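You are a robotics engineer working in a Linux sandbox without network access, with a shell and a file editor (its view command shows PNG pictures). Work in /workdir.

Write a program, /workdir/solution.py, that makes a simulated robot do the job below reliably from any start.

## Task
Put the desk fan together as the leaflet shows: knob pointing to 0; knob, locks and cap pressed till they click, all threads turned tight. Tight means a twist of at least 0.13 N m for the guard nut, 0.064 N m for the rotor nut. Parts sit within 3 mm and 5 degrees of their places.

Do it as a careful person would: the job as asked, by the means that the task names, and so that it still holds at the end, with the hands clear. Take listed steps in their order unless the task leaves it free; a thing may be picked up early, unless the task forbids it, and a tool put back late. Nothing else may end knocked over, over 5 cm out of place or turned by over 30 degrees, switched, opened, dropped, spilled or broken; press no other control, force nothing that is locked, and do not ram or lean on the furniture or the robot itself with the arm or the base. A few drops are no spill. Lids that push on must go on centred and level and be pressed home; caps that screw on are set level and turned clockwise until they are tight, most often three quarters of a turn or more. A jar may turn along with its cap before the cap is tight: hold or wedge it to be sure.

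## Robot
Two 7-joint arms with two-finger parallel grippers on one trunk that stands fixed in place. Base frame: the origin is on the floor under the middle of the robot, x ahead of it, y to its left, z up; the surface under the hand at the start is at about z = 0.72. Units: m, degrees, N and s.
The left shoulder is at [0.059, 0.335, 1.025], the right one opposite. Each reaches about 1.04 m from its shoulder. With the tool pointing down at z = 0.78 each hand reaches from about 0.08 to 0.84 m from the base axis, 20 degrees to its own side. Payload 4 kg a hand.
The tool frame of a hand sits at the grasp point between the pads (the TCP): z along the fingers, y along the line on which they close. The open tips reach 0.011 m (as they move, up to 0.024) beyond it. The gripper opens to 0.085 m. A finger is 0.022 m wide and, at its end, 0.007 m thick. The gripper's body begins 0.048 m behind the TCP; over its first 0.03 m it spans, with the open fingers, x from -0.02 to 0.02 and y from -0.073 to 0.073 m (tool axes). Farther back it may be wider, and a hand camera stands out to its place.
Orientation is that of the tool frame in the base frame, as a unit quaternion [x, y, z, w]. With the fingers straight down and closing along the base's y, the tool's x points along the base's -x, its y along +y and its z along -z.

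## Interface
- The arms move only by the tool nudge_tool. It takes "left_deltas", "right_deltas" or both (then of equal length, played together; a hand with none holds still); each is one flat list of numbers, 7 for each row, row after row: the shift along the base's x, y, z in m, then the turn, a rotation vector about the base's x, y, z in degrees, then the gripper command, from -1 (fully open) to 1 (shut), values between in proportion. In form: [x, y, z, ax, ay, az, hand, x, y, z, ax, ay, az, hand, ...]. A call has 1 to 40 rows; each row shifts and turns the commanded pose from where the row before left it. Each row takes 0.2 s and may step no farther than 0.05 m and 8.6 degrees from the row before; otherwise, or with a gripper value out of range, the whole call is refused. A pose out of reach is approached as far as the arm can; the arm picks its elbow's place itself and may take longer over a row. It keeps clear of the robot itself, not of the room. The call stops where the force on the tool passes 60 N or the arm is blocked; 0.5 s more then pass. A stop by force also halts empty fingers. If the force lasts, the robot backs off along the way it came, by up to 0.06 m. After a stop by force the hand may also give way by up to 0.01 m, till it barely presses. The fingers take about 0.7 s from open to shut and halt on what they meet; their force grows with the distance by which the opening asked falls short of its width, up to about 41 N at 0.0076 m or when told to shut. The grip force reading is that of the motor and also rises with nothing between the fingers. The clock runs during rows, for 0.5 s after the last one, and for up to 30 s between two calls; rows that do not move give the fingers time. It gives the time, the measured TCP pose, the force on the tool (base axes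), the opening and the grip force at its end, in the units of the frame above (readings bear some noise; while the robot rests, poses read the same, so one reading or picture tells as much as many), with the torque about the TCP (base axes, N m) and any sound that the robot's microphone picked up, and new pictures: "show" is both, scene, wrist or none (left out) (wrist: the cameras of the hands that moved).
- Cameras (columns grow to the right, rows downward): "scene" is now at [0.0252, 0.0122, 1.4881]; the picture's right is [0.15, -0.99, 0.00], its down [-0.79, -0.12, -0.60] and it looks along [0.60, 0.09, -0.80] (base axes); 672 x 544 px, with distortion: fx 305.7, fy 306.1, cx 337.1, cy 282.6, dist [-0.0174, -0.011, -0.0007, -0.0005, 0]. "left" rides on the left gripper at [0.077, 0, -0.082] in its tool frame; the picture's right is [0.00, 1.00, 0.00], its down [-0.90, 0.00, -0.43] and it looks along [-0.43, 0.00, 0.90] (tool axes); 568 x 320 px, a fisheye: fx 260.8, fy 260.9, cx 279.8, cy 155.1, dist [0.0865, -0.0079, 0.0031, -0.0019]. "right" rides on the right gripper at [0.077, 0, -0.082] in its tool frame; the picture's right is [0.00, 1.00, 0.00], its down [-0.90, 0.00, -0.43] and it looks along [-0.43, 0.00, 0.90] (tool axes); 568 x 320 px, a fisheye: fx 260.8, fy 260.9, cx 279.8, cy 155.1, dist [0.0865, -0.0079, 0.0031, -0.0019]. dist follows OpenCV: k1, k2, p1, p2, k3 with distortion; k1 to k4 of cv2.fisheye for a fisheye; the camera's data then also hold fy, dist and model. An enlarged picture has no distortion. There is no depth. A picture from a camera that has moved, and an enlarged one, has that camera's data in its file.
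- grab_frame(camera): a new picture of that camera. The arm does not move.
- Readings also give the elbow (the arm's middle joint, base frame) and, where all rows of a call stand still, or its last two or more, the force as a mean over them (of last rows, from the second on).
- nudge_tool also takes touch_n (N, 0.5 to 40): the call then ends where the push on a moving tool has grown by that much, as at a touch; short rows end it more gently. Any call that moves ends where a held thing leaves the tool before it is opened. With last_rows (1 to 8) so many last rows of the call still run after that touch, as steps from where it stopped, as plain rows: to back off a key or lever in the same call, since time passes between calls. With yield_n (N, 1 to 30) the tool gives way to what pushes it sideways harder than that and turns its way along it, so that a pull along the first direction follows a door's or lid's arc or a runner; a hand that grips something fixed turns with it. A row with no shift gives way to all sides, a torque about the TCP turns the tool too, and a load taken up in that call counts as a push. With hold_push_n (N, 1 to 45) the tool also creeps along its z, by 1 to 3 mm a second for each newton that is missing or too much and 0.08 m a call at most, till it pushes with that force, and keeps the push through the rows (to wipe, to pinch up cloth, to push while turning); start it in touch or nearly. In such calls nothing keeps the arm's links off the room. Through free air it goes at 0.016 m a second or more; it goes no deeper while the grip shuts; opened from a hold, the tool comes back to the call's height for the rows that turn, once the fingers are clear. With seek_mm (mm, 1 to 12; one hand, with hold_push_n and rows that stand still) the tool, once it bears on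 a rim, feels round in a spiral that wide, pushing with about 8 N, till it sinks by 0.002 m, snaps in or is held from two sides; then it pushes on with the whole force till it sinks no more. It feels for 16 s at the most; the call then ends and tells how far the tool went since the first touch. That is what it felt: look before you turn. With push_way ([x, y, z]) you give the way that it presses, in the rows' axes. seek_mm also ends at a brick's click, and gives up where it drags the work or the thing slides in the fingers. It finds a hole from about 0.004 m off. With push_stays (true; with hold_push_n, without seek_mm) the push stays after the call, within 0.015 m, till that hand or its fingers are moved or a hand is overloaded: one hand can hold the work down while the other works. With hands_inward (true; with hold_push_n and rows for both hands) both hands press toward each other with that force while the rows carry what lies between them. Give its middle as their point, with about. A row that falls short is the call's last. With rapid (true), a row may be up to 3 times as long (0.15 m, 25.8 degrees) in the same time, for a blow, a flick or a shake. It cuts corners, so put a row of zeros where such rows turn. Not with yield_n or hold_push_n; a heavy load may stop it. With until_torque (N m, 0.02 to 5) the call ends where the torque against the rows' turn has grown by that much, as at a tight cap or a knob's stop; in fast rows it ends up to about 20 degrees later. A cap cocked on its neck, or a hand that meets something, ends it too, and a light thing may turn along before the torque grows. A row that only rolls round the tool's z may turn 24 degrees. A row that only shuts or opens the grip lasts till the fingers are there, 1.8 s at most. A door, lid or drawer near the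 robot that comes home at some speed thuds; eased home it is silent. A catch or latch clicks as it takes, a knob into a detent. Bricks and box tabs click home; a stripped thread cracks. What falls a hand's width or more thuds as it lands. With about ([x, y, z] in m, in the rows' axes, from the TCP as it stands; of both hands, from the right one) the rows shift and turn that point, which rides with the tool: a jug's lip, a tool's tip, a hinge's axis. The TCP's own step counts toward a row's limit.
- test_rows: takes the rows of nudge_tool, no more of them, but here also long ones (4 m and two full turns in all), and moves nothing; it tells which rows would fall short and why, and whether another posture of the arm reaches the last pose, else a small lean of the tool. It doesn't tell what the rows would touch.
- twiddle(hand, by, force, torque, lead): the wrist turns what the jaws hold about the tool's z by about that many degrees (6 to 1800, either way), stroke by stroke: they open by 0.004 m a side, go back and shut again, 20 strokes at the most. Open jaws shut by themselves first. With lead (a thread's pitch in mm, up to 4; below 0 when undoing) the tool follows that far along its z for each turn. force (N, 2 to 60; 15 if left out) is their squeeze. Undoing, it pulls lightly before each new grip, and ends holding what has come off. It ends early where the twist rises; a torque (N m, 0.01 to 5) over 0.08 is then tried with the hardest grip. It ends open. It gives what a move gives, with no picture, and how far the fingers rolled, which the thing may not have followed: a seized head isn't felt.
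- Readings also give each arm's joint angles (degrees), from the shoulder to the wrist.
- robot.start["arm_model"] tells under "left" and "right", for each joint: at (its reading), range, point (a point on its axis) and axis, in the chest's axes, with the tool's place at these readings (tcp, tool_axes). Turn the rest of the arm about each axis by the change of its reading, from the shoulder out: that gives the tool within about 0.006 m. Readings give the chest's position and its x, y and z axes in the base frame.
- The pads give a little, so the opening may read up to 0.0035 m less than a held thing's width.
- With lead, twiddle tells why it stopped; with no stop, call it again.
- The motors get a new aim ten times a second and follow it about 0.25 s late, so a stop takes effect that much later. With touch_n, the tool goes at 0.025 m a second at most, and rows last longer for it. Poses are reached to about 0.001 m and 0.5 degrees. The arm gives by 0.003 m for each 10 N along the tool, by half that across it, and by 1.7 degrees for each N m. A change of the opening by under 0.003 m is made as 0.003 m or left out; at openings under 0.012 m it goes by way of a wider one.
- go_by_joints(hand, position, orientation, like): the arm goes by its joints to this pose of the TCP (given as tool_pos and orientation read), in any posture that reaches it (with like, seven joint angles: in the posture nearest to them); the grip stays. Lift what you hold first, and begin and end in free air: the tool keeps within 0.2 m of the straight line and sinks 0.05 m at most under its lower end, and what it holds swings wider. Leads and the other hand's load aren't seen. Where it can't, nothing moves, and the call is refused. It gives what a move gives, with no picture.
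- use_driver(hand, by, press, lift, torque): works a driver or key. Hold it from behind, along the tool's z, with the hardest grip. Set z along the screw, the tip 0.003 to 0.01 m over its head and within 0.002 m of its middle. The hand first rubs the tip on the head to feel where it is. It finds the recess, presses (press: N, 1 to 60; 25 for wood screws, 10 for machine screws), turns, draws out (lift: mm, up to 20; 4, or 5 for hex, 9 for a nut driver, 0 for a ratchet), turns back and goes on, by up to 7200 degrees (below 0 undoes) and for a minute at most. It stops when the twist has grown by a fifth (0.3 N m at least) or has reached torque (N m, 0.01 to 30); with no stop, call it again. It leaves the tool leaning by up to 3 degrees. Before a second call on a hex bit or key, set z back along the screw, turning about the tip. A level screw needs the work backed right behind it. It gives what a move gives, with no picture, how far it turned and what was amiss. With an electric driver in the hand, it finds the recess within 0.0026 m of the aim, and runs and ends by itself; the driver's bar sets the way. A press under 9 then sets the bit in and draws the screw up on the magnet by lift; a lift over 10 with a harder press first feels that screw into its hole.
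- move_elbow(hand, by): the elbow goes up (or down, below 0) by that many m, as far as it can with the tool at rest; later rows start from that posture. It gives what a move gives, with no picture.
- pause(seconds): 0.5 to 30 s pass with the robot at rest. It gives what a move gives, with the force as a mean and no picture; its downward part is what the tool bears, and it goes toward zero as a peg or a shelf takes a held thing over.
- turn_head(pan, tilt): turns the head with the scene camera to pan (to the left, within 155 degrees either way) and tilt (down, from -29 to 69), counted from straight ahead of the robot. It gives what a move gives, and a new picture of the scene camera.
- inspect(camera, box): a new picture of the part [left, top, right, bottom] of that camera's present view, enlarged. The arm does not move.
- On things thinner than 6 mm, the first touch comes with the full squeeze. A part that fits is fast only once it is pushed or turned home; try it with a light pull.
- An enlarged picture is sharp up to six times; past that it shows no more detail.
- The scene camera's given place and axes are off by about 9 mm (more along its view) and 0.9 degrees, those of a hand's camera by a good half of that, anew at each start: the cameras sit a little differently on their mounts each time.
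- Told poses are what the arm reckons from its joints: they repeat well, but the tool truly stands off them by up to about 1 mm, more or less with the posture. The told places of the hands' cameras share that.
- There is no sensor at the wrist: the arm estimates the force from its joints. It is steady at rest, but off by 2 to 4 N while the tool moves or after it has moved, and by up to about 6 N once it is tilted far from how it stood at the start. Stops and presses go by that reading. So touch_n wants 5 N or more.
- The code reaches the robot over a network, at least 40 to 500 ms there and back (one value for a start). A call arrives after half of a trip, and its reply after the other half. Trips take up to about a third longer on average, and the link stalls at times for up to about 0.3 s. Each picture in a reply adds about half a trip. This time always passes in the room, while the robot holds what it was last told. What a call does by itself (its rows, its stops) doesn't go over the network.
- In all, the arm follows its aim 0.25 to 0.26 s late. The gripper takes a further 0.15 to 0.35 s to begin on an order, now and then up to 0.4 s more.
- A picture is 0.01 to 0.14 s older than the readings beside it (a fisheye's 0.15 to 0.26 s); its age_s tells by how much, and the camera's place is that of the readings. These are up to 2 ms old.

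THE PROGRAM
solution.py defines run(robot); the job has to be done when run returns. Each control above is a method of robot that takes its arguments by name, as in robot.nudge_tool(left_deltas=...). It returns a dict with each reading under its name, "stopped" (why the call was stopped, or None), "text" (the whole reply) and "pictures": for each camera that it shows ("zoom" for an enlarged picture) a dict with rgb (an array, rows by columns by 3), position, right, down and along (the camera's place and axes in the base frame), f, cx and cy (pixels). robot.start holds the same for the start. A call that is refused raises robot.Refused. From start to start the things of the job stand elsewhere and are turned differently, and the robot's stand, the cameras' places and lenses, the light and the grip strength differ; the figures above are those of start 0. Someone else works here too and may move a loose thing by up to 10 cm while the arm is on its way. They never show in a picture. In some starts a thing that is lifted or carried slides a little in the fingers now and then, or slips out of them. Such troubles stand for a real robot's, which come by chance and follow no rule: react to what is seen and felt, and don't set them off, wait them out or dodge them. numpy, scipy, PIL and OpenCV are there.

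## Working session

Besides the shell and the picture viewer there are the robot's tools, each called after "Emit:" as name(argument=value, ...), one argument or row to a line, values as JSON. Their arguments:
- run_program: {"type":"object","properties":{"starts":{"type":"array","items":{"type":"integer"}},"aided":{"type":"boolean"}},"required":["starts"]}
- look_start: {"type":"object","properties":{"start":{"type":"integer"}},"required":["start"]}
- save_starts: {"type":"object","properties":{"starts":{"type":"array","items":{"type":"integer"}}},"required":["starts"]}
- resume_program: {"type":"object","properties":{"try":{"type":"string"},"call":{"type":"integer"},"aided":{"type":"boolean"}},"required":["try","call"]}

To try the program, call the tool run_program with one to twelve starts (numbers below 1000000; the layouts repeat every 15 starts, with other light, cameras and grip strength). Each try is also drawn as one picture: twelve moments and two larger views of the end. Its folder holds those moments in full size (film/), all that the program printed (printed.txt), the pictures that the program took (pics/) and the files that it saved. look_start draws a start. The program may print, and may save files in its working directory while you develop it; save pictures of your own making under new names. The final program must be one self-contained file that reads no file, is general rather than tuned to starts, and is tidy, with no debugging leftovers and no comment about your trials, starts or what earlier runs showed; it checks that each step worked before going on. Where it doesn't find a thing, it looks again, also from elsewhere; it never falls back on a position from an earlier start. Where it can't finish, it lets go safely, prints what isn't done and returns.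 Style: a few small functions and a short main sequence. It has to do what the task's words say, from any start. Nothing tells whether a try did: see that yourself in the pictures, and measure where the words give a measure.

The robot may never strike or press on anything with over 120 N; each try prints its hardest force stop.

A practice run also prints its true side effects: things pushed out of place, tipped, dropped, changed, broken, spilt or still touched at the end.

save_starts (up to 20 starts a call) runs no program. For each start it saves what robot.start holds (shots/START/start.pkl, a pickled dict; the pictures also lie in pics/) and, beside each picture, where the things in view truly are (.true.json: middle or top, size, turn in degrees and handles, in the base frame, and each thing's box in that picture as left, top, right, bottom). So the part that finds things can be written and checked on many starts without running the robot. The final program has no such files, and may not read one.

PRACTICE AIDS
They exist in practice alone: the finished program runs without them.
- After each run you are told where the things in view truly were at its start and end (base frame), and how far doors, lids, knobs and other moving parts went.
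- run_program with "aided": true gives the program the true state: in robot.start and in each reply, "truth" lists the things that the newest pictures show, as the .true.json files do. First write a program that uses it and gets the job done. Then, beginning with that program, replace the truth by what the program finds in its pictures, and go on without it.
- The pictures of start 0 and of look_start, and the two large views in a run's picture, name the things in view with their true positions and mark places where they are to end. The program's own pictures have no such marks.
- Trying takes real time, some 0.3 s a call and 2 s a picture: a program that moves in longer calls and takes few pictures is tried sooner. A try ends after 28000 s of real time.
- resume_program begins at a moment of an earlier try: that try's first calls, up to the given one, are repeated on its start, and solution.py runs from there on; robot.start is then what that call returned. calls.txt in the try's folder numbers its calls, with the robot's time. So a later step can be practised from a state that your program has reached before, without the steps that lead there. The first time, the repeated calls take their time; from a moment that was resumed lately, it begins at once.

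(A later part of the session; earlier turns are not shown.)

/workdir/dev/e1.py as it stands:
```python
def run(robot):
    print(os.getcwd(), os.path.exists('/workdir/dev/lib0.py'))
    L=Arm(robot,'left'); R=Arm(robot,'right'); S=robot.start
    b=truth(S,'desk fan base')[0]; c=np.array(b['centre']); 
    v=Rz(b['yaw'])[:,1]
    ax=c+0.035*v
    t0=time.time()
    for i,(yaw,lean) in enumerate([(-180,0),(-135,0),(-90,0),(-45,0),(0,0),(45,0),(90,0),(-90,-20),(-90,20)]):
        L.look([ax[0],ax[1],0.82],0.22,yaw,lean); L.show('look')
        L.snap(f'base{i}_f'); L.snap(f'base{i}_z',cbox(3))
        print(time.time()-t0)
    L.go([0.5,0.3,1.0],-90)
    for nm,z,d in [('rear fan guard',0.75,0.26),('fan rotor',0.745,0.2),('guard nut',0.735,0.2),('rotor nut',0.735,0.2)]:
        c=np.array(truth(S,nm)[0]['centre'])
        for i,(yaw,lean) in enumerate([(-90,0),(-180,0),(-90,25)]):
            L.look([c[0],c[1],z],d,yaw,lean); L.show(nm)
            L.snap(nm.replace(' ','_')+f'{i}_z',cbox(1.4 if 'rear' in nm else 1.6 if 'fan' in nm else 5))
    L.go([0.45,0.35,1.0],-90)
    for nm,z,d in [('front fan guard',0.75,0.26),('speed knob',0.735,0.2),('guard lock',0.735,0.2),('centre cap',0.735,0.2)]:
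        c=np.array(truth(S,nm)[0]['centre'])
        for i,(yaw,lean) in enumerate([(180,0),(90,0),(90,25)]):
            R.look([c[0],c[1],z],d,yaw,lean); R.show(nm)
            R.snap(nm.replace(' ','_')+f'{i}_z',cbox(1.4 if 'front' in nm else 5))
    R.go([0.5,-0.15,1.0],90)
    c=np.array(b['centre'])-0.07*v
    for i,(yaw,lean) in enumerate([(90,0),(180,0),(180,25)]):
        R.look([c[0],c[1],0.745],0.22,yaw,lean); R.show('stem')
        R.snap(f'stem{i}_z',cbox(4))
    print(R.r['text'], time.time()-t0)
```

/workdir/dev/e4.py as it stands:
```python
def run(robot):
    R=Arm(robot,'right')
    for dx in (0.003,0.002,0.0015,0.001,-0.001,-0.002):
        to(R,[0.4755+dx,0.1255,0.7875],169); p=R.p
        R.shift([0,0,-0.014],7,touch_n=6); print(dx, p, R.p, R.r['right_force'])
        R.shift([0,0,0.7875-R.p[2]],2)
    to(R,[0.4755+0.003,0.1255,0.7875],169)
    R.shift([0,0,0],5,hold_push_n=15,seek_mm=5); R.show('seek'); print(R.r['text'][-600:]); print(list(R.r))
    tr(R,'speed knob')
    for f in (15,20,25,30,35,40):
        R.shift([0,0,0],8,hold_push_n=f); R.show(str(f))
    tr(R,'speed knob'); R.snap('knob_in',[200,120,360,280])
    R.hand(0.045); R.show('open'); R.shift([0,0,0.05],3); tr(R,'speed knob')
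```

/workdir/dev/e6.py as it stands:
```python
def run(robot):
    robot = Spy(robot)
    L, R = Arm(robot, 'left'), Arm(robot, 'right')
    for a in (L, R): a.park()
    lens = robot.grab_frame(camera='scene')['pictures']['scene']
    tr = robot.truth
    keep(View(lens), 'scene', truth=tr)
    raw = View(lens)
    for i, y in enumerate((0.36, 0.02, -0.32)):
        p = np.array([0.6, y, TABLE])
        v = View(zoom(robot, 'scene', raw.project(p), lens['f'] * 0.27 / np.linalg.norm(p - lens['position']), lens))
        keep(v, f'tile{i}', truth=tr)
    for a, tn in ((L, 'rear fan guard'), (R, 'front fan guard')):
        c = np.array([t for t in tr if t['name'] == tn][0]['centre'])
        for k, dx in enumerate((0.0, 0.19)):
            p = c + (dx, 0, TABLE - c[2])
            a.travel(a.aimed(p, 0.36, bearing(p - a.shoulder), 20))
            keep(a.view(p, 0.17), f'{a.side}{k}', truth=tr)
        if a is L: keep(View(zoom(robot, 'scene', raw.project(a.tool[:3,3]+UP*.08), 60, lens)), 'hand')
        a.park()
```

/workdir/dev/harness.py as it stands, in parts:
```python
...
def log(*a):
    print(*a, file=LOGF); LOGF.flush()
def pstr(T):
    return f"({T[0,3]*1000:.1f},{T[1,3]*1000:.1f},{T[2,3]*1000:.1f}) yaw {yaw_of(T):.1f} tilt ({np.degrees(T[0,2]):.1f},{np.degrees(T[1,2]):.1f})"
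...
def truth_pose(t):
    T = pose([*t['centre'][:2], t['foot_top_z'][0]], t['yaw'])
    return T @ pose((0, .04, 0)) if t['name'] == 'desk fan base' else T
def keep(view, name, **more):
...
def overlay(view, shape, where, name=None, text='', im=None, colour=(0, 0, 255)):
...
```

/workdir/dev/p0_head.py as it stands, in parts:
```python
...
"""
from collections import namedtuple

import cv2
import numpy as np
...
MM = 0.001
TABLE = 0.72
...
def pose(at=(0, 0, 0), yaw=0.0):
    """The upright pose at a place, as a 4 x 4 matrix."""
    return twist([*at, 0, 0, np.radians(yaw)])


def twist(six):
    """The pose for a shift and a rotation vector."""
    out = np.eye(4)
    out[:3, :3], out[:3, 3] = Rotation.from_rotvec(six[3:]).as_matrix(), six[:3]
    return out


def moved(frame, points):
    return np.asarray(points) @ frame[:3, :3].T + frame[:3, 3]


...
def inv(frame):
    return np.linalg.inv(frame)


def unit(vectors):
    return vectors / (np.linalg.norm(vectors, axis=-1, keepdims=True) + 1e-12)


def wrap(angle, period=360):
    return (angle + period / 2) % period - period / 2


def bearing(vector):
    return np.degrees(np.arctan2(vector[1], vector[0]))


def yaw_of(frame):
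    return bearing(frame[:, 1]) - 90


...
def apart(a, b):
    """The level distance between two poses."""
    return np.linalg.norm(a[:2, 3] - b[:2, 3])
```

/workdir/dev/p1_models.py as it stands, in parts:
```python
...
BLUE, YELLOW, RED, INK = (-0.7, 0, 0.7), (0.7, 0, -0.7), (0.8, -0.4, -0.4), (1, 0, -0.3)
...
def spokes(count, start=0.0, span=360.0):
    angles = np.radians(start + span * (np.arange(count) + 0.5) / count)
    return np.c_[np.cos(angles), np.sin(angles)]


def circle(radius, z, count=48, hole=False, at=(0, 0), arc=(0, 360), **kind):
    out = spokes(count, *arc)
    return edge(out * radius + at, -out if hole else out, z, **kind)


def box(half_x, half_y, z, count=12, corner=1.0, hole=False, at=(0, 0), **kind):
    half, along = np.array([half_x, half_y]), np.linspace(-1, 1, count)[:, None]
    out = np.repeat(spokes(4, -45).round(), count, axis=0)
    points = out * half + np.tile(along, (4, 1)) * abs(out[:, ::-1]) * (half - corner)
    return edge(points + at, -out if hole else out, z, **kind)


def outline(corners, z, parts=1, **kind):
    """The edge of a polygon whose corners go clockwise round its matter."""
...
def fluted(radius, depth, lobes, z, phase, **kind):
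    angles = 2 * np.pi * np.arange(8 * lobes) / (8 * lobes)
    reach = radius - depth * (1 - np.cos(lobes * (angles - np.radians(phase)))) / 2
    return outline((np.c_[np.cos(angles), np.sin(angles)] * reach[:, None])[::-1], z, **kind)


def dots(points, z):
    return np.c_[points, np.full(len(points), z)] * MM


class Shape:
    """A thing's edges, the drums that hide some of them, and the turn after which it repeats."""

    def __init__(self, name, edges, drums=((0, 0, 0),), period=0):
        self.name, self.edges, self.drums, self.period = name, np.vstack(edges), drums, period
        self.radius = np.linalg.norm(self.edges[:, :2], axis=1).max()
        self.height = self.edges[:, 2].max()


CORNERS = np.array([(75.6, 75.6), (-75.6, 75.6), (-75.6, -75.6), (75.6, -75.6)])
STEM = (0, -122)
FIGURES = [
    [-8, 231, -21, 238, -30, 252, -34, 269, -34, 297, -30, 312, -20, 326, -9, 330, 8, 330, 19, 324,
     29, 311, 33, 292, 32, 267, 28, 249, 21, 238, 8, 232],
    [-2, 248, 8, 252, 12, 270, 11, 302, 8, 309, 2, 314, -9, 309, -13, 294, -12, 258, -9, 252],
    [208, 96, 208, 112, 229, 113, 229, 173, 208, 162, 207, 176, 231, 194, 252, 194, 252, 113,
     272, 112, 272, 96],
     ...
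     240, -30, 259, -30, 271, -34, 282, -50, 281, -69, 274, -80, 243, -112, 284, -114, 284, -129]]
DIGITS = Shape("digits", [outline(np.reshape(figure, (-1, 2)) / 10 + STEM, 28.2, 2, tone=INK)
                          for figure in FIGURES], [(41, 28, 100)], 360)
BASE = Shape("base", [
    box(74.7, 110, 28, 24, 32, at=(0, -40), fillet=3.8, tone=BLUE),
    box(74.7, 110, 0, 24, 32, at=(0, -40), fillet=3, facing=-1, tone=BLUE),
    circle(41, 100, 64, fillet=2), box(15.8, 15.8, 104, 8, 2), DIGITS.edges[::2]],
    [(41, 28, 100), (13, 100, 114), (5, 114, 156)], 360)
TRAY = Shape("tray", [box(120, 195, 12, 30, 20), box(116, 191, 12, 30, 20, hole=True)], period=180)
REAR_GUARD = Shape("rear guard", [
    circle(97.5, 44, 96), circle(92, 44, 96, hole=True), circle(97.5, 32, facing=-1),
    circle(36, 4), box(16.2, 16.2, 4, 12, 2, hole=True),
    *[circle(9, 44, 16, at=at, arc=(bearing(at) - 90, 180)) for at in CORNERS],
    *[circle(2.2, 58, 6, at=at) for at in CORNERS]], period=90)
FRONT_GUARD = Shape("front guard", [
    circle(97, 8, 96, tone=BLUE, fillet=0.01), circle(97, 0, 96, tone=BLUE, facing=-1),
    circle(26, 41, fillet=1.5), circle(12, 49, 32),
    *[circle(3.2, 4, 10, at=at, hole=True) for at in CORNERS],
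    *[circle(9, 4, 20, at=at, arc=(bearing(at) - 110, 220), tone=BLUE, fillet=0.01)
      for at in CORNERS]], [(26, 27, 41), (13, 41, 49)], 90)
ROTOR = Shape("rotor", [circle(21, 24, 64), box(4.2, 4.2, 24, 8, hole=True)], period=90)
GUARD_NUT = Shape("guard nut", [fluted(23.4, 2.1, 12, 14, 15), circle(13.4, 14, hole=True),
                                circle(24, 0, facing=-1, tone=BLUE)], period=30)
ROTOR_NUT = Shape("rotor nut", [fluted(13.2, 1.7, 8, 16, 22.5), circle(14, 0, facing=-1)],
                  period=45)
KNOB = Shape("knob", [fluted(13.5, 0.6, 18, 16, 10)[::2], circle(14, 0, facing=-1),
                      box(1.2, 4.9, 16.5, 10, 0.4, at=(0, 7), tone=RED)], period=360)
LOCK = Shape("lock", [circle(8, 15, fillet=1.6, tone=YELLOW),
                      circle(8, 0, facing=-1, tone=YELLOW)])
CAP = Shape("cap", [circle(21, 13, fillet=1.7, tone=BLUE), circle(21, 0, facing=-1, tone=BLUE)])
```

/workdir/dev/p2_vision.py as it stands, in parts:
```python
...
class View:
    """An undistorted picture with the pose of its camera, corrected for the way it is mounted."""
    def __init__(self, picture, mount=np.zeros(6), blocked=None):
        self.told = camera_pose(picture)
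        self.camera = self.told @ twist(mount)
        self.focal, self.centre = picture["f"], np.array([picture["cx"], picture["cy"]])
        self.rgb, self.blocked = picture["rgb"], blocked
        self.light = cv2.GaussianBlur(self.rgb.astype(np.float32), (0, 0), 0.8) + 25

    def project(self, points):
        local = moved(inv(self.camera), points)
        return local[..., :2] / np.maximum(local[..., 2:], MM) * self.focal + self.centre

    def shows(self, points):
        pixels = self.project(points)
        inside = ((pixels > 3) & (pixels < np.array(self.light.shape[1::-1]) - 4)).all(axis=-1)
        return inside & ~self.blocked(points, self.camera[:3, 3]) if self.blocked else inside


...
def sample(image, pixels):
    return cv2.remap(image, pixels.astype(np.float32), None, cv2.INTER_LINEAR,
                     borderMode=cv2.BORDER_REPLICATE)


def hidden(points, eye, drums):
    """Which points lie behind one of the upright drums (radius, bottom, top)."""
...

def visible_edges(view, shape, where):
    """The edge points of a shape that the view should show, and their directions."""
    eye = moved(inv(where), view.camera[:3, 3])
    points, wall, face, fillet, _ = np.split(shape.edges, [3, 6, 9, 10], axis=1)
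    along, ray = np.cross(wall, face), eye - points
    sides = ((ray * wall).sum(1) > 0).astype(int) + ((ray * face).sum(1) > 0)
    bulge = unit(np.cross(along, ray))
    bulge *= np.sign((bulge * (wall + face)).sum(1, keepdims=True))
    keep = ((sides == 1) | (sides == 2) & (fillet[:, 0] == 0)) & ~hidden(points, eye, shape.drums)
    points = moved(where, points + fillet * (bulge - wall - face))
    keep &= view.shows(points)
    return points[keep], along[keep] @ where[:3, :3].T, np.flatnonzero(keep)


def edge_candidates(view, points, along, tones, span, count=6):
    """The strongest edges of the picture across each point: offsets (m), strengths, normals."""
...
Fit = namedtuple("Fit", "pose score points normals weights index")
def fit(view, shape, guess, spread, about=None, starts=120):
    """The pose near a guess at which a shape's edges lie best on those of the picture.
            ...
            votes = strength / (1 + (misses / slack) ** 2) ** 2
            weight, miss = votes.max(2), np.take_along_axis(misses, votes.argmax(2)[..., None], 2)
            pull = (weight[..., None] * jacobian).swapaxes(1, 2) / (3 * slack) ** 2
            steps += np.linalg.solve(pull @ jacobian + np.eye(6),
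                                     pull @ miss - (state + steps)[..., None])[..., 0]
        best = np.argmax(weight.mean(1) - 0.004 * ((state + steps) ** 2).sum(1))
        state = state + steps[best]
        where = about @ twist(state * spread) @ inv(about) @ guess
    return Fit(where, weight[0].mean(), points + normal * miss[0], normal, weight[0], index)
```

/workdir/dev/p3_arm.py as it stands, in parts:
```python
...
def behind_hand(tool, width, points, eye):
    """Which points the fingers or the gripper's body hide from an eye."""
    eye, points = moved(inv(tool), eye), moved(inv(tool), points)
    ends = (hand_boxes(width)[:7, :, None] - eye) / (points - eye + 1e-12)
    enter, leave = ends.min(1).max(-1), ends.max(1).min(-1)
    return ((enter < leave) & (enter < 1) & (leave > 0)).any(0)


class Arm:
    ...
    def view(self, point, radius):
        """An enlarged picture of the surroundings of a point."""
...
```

View /tmp/a.png

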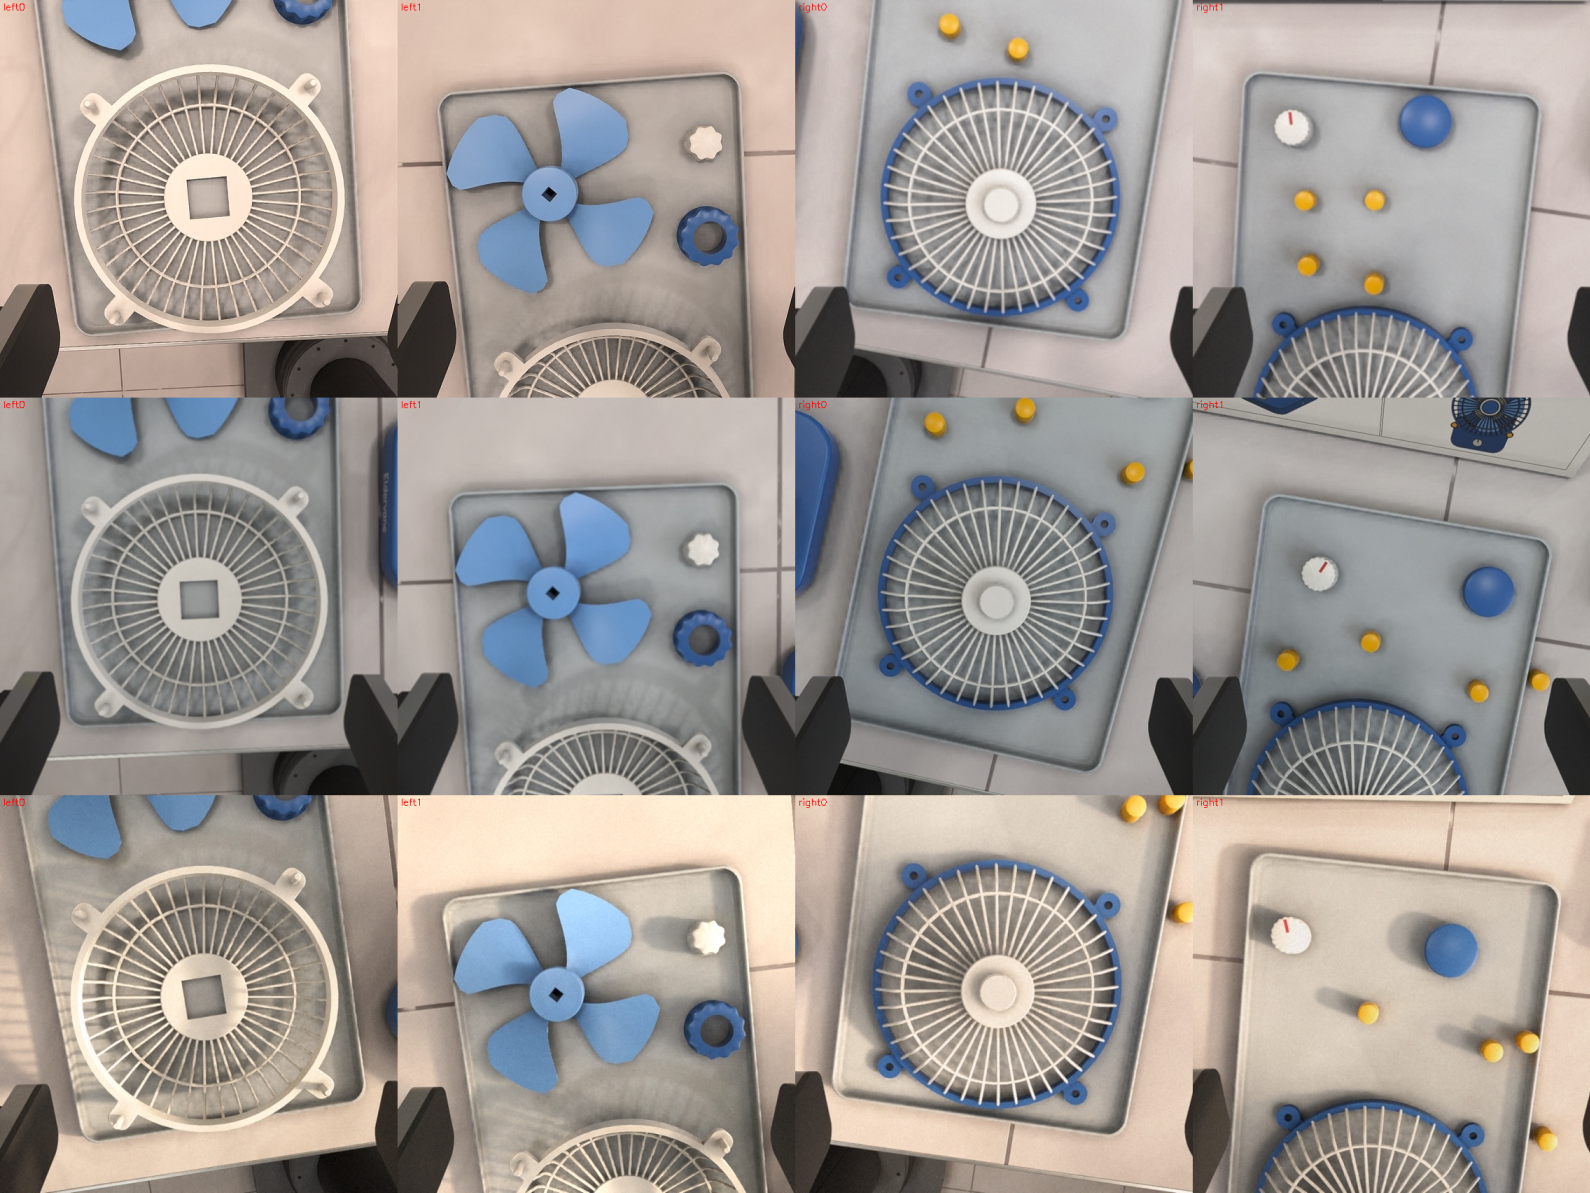

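View /tmp/b.png

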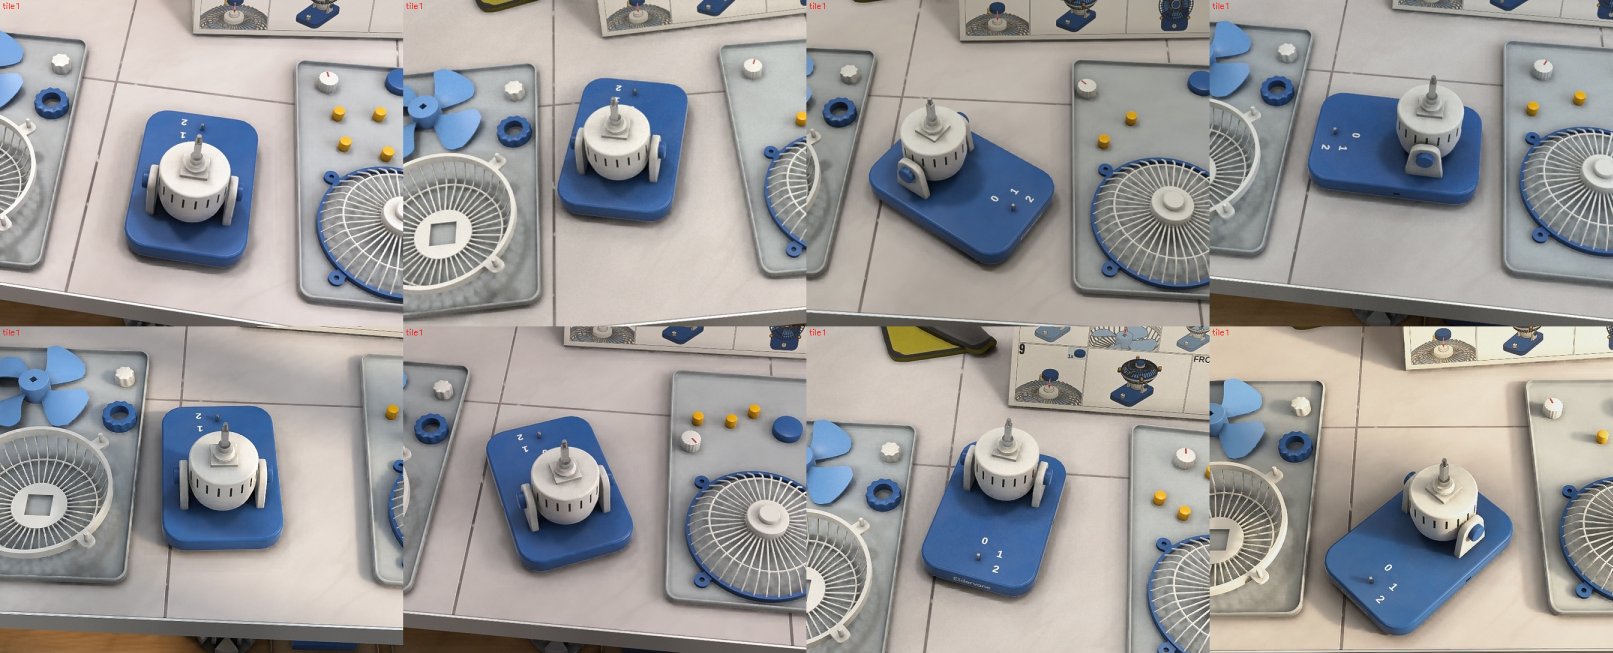

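```bash
cd /workdir/dev; cat > p2b_search.py <<'E'


def paints(view):
    """Maps of how blue, yellow, red or pale each pixel is, from 0 to 1."""
    red, green, blue = cv2.split(view.light)
    more = lambda a, b, least: np.clip(((a - b) / (a + b) - least) / 0.07, 0, 1)
    maps = {"blue": more(blue, red, 0.07), "yellow": more(green, blue, 0.09)}
    maps["red"] = more(red, green, 0.08) * (1 - maps["yellow"])
    maps["pale"] = (1 - np.max(list(maps.values()), axis=0)) * np.clip((green - 90) / 40, 0, 1)
    return maps


def colour_match(view, shape, where):
    match = 1.0
    for paint, marks in shape.marks:
        points = moved(where, marks)
        shown = view.shows(points) & ~hidden(marks, moved(inv(where), view.camera[:3, 3]),
                                             shape.drums)
        if shown.any():
            match *= sample(view.paints[paint], view.project(points[shown])[None]).mean()
    return match


def search(view, shape, middle, reach, count=5):
    """The likeliest poses of a shape that stands within reach of a point, fitted, best first."""
    step = max(shape.radius / 20, 1.2 * MM)
    size = 2 * int(reach / step) + 1
    corners = np.float32([(0, 0), (1, 0), (1, 1), (0, 1)]) * (size - 1)
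    shift = lambda cells: np.c_[(np.array(cells) - size // 2) * step, np.zeros(len(cells))]
    blot = np.ones((int(step * view.focal / np.linalg.norm(middle - view.camera[:3, 3])) + 1,) * 2)
    slopes = [cv2.Sobel(np.log(view.light), -1, *order, scale=1 / 8) for order in ((1, 0), (0, 1))]

    @cache
    def response(tone, sector):
        x, y = np.cos(sector * np.pi / 8), np.sin(sector * np.pi / 8)
        across, along = x * slopes[0] + y * slopes[1], x * slopes[1] - y * slopes[0]
        power = np.maximum(across @ np.float32(tone), 0) ** 2 if any(tone) else (across ** 2).sum(2)
        return cv2.dilate(power / (power + 4 * (along ** 2).sum(2) + 0.02 ** 2), blot)

    def swept(image, point):
        warp = cv2.getPerspectiveTransform(corners, np.float32(view.project(point + shift(corners))))
        return cv2.warpPerspective(image, warp, (size, size), flags=cv2.WARP_INVERSE_MAP)

    best, yaws = np.zeros((size, size)), np.zeros((size, size))
    for yaw in range(0, shape.period or 1, 6 if shape.radius > 0.03 else 10):
        where = pose(middle, yaw)
        points, along, index = (part[::len(shape.edges) // 70 + 1]
                                for part in visible_edges(view, shape, where, anywhere=True))
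        normals = unit(np.cross(points - view.camera[:3, 3], along))
        ahead, across = (view.project(points + way * MM) - view.project(points)
                         for way in (along, normals))
        square = ahead[:, ::-1] * [1, -1]
        square *= np.sign((square * across).sum(1, keepdims=True))
        sectors = np.round(bearing(square.T) / 22.5) % 16
        score = sum(swept(response(tuple(tone), sector), point) for point, tone, sector
                    in zip(points, shape.edges[index, 10:], sectors)) / len(points)
        for paint, marks in shape.marks:
            score *= sum(swept(view.paints[paint], mark) for mark in moved(where, marks)) / len(marks)
        yaws[score > best], best = yaw, np.maximum(best, score)
    peaks = best * (best == cv2.dilate(best, np.ones((9, 9))))
    finds = []
    for row, column in zip(*np.unravel_index(np.argsort(-peaks, axis=None)[:count], peaks.shape)):
        if peaks[row, column] > 0.4 * peaks.max():
            guess = pose(middle + shift([(column, row)])[0], yaws[row, column])
            finds.append(fit(view, shape, guess, (step / MM, step / MM, 0, 0, 0, 4), starts=40))
    return sorted(finds, key=lambda find: -find.score)
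E
python3 - <<'E'
import re
s=open('p2_vision.py').read()
s=s.replace('''def visible_edges(view, shape, where):''','''def visible_edges(view, shape, where, anywhere=False):''').replace("keep &= view.shows(points)","keep &= anywhere or view.shows(points)")
s=s.replace("(0, 0), 0.8) + 25\n","(0, 0), 0.8) + 25\n        self.paints = paints(self)\n")
s=s.replace("return Fit(where, weight[0].mean(), points","return Fit(where, weight[0].mean() * colour_match(view, shape, where),\n               points")
open('p2_vision.py','w').write(s)
s=open('p0_head.py').read()
s=s.replace("from collections import namedtuple\n","from collections import namedtuple\nfrom functools import cache\n")
open('p0_head.py','w').write(s)
s=open('p1_models.py').read()
i=s.index('class Shape:')
s=s[:i]+'''class Shape:
    """A thing's edges, its colours, the drums that hide them, and the turn after which it repeats."""

    def __init__(self, name, edges, marks=(), drums=((0, 0, 0),), period=0):
        self.name, self.edges, self.marks = name, np.vstack(edges), marks
        self.drums, self.period = drums, period
        self.radius = np.linalg.norm(self.edges[:, :2], axis=1).max()
        self.height = self.edges[:, 2].max()


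'''+s[s.index('CORNERS = '):s.index('DIGITS = ')]+'''DIGITS = Shape("digits", [outline(np.reshape(figure, (-1, 2)) / 10 + STEM, 28.2, 2, tone=INK)
                          for figure in FIGURES], drums=[(41, 28, 100)], period=360)
BASE = Shape(
    "base", [box(74.7, 110, 28, 24, 32, at=(0, -40), fillet=3.8, tone=BLUE),
             box(74.7, 110, 0, 24, 32, at=(0, -40), fillet=3, facing=-1, tone=BLUE),
             circle(41, 100, 64, fillet=2), box(15.8, 15.8, 104, 8, 2), DIGITS.edges[::2]],
    [("blue", dots(spokes(12) * (62, 90) + (0, -40), 28)), ("pale", dots(spokes(8) * 30, 100))],
    [(41, 28, 100), (13, 100, 114), (5, 114, 156)], 360)
TRAY = Shape("tray", [box(120, 195, 12, 30, 20), box(116, 191, 12, 30, 20, hole=True)], period=180)
REAR_GUARD = Shape(
    "rear guard", [circle(97.5, 44, 96), circle(92, 44, 96, hole=True), circle(97.5, 32, facing=-1),
                   circle(36, 4), box(16.2, 16.2, 4, 12, 2, hole=True),
                   *[circle(9, 44, 16, at=at, arc=(bearing(at) - 90, 180)) for at in CORNERS],
                   *[circle(2.2, 58, 6, at=at) for at in CORNERS]],
    [("pale", dots(spokes(12) * 95, 44))], period=90)
FRONT_GUARD = Shape(
    "front guard", [circle(97, 8, 96, tone=BLUE, fillet=0.01), circle(97, 0, 96, tone=BLUE, facing=-1),
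                    circle(26, 41, fillet=1.5), circle(12, 49, 32),
                    *[circle(3.2, 4, 10, at=at, hole=True) for at in CORNERS],
                    *[circle(9, 4, 20, at=at, arc=(bearing(at) - 110, 220), tone=BLUE, fillet=0.01)
                      for at in CORNERS]],
    [("pale", dots(spokes(6) * 16, 41))], [(26, 27, 41), (13, 41, 49)], 90)
ROTOR = Shape("rotor", [circle(21, 24, 64), box(4.2, 4.2, 24, 8, hole=True)],
              [("blue", dots(np.r_[spokes(4) * 14, spokes(4, -35) * 55], 20))], period=90)
GUARD_NUT = Shape(
    "guard nut", [fluted(23.4, 2.1, 12, 14, 15), circle(13.4, 14, hole=True),
                  circle(24, 0, facing=-1, tone=BLUE)],
    [("blue", dots(spokes(8) * 17.5, 14))], period=30)
ROTOR_NUT = Shape("rotor nut", [fluted(13.2, 1.7, 8, 16, 22.5), circle(14, 0, facing=-1)],
                  [("pale", dots(spokes(8) * 7, 16))], period=45)
KNOB = Shape(
    "knob", [fluted(13.5, 0.6, 18, 16, 10)[::2], circle(14, 0, facing=-1),
             box(1.2, 4.9, 16.5, 10, 0.4, at=(0, 7), tone=RED)],
    [("red", dots([(0, 4), (0, 7), (0, 10)], 16.5)), ("pale", dots(spokes(5, 135, 270) * 8, 16))],
    period=360)
LOCK = Shape("lock", [circle(8, 15, fillet=1.6, tone=YELLOW), circle(8, 0, facing=-1, tone=YELLOW)],
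             [("yellow", dots(spokes(4) * 4, 15))])
CAP = Shape("cap", [circle(21, 13, fillet=1.7, tone=BLUE), circle(21, 0, facing=-1, tone=BLUE)],
            [("blue", dots(np.r_[spokes(4) * 15, spokes(4) * 5], 13))])
'''
open('p1_models.py','w').write(s)
E
cat > ld.py <<'E'
import glob, pickle, time, os
os.chdir('/tmp')
for _f in ('p0_head','p1_models','p2_vision','p2b_search','p3_arm','harness'): exec(open(f'/workdir/dev/{_f}.py').read())
def load(fn, mount=None):
    d=pickle.load(open(fn+'.pkl','rb')); T=d['told']
    pic=dict(rgb=cv2.imread(fn+'.jpg')[...,::-1].copy(),position=T[:3,3],right=T[:3,0],down=T[:3,1],along=T[:3,2],f=d['f'],cx=d['centre'][0],cy=d['centre'][1])
    h=d['hand']
    v=View(pic,np.zeros(6) if mount is None else mount,(lambda p,e:behind_hand(h[0],h[1],p,e)) if h else None); v.d=d
    if mount is None: v.camera=d['camera']
    return v
def tile(ims,fn,cols=3,k=1):
    h=max(i.shape[0] for i in ims); w=max(i.shape[1] for i in ims)
    T=[np.pad(i,((0,h-i.shape[0]),(0,w-i.shape[1]),(0,0))) for i in ims]
    while len(T)%cols: T.append(T[0]*0)
    o=np.vstack([np.hstack(T[i:i+cols]) for i in range(0,len(T),cols)])
    cv2.imwrite(fn,cv2.resize(o,None,fx=k,fy=k,interpolation=cv2.INTER_AREA))
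NAMES={'base':'desk fan base','rear guard':'rear fan guard','front guard':'front fan guard','rotor':'fan rotor','guard nut':'guard nut','rotor nut':'rotor nut','knob':'speed knob','lock':'guard lock','cap':'centre cap'}
def tune(views, mk, p0, T0, free=(1,1,0,0,0,1), drums=(), slacks=(1.5,1.2,0.9,0.7,0.5,0.35,0.25,0.2,0.2), sig=1.0, fixed=(), nuis=0.15):
    names=list(p0); x=np.array([p0[k] for k in names],float); free=np.array(free,float); x0=x.copy(); n=len(x)
    drums=list(drums) or [(0,0,0)]; sg=np.array([1e-3 if k in fixed else sig for k in names])
    sh=lambda x:Shape('',mk(**dict(zip(names,x))),drums=drums)
    TT=lambda d:T0@twist(d*free*[MM,MM,MM,.01,.01,.01])
    y=np.r_[np.zeros(6),x,np.zeros(3*len(views))]
    TV=lambda y,i:pose(y[6+n+3*i:9+n+3*i]*MM)@TT(y[:6])
    for sl in slacks:
        F=[]; s=sh(y[6:6+n])
        for i,v in enumerate(views):
            P,al,idx=visible_edges(v,s,TV(y,i))
            if len(P)<3: F.append(None); continue
            off,st,nr=edge_candidates(v,P,al,s.edges[idx,10:],3*sl*MM)
            g=max(sl*MM,0.7*np.linalg.norm(P.mean(0)-v.camera[:3,3])/v.focal)
            vo=st/(1+(off/g)**2)**2; k=vo.argmax(1); r=np.arange(len(k))
            F.append(Fit(None,vo.max(1).mean(),P+nr*off[r,k][:,None],nr,vo.max(1),idx))
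        def res(y):
            s=sh(y[6:6+n]); out=[]
            for i,(v,f) in enumerate(zip(views,F)):
                if f is None: continue
                T=TV(y,i)
                e=s.edges[f.index]; eye=moved(inv(T),v.camera[:3,3]); P,wall,face,fil=e[:,:3],e[:,3:6],e[:,6:9],e[:,9:10]
                b=unit(np.cross(np.cross(wall,face),eye-P)); b*=np.sign((b*(wall+face)).sum(1,keepdims=True))
                out.append(((moved(T,P+fil*(b-wall-face))-f.points)*f.normals).sum(1)*1000*np.sqrt(f.weights))
            return np.r_[np.concatenate(out),(y[6:6+n]-x0)*0.2/sg,y[:6]*0.01,y[6+n:]*0.5/nuis]
        r=least_squares(res,y,max_nfev=4); y=r.x
    print(pstr(TT(y[:6])),{k:round(float(a),2) for k,a in zip(names,y[6:6+n])},'rms',round(r.fun.std(),3),'scores',[round(float(f.score),2) for f in F if f],'nuis',abs(y[6+n:]).max().round(2))
    return sh(y[6:6+n]),TT(y[:6]),F
E
cat > /tmp/t2.py <<'E'
exec(open('/workdir/dev/ld.py').read())
for sh in (BASE,TRAY,REAR_GUARD,FRONT_GUARD,ROTOR,GUARD_NUT,CAP,KNOB,ROTOR_NUT,LOCK):
    out=[];t0=time.time()
    for d in sorted(glob.glob('/workdir/runs/010_*')):
        fs=[]
        for i,y in enumerate((0.36,0.02,-0.32)):
            v=load(f'{d}/tile{i}'); tr=v.d['truth']
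            fs+=search(v,sh,np.array([0.6,y,TABLE+(0 if sh in(BASE,TRAY) else .004)]),0.26,8 if sh is LOCK else 5)
        if sh is TRAY: TP=[truth_pose(t)@pose((0,.088,0)) for t in tr if t['name']=='rear fan guard']+[truth_pose(t)@pose((0,.088,0)) for t in tr if t['name']=='front fan guard']
        else: TP=[truth_pose(t) for t in tr if t['name']==NAMES[sh.name]]
        good=[max([f.score for f in fs if apart(f.pose,T)<0.03 and (sh.period<90 or sh is TRAY or abs(wrap(yaw_of(f.pose)-yaw_of(T),sh.period))<10)],default=0) for T in TP]
        bad=max([f.score for f in fs if min(apart(f.pose,T) for T in TP)>0.03],default=0)
        out.append(f'{min(good):.2f}/{bad:.2f}')
    print(sh.name,*out,f'{(time.time()-t0)/8:.1f}s')
E
python3 /tmp/t2.py
```

```text
base 0.45/0.08 0.37/0.09 0.00/0.25 0.50/0.13 0.41/0.10 0.52/0.10 0.24/0.06 0.22/0.05 4.1s
tray 0.00/0.52 0.35/0.45 0.32/0.49 0.00/0.52 0.38/0.44 0.45/0.50 0.00/0.34 0.39/0.35 1.9s
rear guard 0.41/0.27 0.36/0.22 0.00/0.29 0.69/0.25 0.35/0.24 0.57/0.24 0.00/0.21 0.31/0.24 2.1s
front guard 0.50/0.19 0.49/0.16 0.18/0.30 0.37/0.20 0.40/0.23 0.66/0.23 0.25/0.19 0.35/0.17 2.6s
rotor 0.64/0.23 0.63/0.30 0.00/0.49 0.81/0.26 0.69/0.17 0.80/0.32 0.42/0.31 0.67/0.23 2.8s
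guard nut 0.56/0.31 0.52/0.21 0.00/0.39 0.72/0.24 0.74/0.27 0.70/0.26 0.40/0.32 0.60/0.27 2.5s
cap 0.36/0.28 0.28/0.27 0.00/0.26 0.45/0.29 0.54/0.29 0.36/0.28 0.00/0.25 0.30/0.24 1.0s
knob 0.74/0.02 0.57/0.21 0.00/0.49 0.53/0.01 0.68/0.13 0.68/0.22 0.55/0.27 0.61/0.29 8.6s
rotor nut 0.69/0.54 0.67/0.43 0.00/0.56 0.77/0.45 0.69/0.41 0.72/0.44 0.48/0.52 0.60/0.49 2.2s
lock 0.34/0.31 0.21/0.34 0.00/0.33 0.23/0.30 0.43/0.43 0.34/0.29 0.24/0.38 0.37/0.36 1.0s
```

```bash
cat > /tmp/t3.py <<'E'
exec(open('/workdir/dev/ld.py').read())
ims=[]
for d in sorted(glob.glob('/workdir/runs/010_*')):
    v=load(f'{d}/tile1'); tr=v.d['truth']; T=truth_pose([t for t in tr if t['name']=='desk fan base'][0])
    f=search(v,BASE,np.array([0.6,0.02,TABLE]),0.26)[0]
    g=fit(v,BASE,f.pose,(5,5,15,1,1,2))
    print(d[-7:],((f.pose-T)[:3,3]*1000).round(1),round(f.score,2),((g.pose-T)[:3,3]*1000).round(1),round(g.score,2))
d='/workdir/runs/010_start18'
for nm,mid in (('tile2',(0.6,-.32,.724)),('right1',(0.69,-.27,.724)),('left1',(0.68,.24,.724)),('left0',(0.5,.24,.724)),('right0',(0.5,-.27,.724)),('tile0',(0.6,.3,.724))):
    v=load(f'{d}/{nm}'); im=None
    for sh in {'tile2':(LOCK,CAP,TRAY,FRONT_GUARD),'right1':(LOCK,CAP,KNOB),'left1':(ROTOR,GUARD_NUT,ROTOR_NUT),'left0':(REAR_GUARD,),'right0':(FRONT_GUARD,),'tile0':(TRAY,REAR_GUARD)}[nm]:
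        fs=search(v,sh,np.array(mid)-(0,0,.004*(sh is TRAY)),0.2,8)
        print(nm,sh.name,[round(float(f.score),2) for f in fs])
        for f in fs[:4 if sh is LOCK else 1]: im=overlay(v,sh,f.pose,im=im)
    ims.append(im)
tile(ims,'/tmp/a.png')
E
python3 /tmp/t3.py
```

```text
start17 [-23.2   5.7   0. ] 0.45 [-20.3   5.8  -2. ] 0.7
start18 [11.  -9.9  0. ] 0.37 [13.4 -9.7 -2.7] 0.44
start20 [-26.3 -26.4   0. ] 0.12 [-22.6 -16.5 -17.1] 0.58
start22 [ 5.1 -0.3  0. ] 0.5 [ 2.9 -0.4  2.6] 0.64
start25 [8.1 4.7 0. ] 0.36 [6.3 5.1 2.8] 0.54
start27 [ -7.3 -13.6   0. ] 0.52 [ -5.7 -13.4  -1.9] 0.56
start39 [-5.8  7.8  0. ] 0.24 [ -5.4   5.1 -15.6] 0.31
start41 [9.9 0.6 0. ] 0.21 [10.1  2.4  1. ] 0.3
tile2 lock [0.31, 0.27, 0.24, 0.21]
tile2 cap [0.28]
tile2 tray [0.47, 0.35, 0.26, 0.21, 0.2]
tile2 front guard [0.49, 0.12, 0.11, 0.09]
right1 lock [0.33, 0.28, 0.27, 0.19]
right1 cap [0.28]
right1 knob [0.71, 0.25]
left1 rotor [0.61, 0.22, 0.19, 0.16, 0.15]
left1 guard nut [0.54, 0.19, 0.16, 0.14, 0.14, 0.11, 0.1, 0.09]
left1 rotor nut [0.67, 0.41, 0.38, 0.35, 0.35, 0.34, 0.32, 0.26]
left0 rear guard [0.32, 0.2]
right0 front guard [0.36, 0.17, 0.16, 0.14, 0.13, 0.11]
tile0 tray [0.56, 0.54, 0.44, 0.42, 0.28, 0.16, 0.13]
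tile0 rear guard [0.36, 0.25, 0.18, 0.17, 0.12, 0.12, 0.12, 0.1]
```

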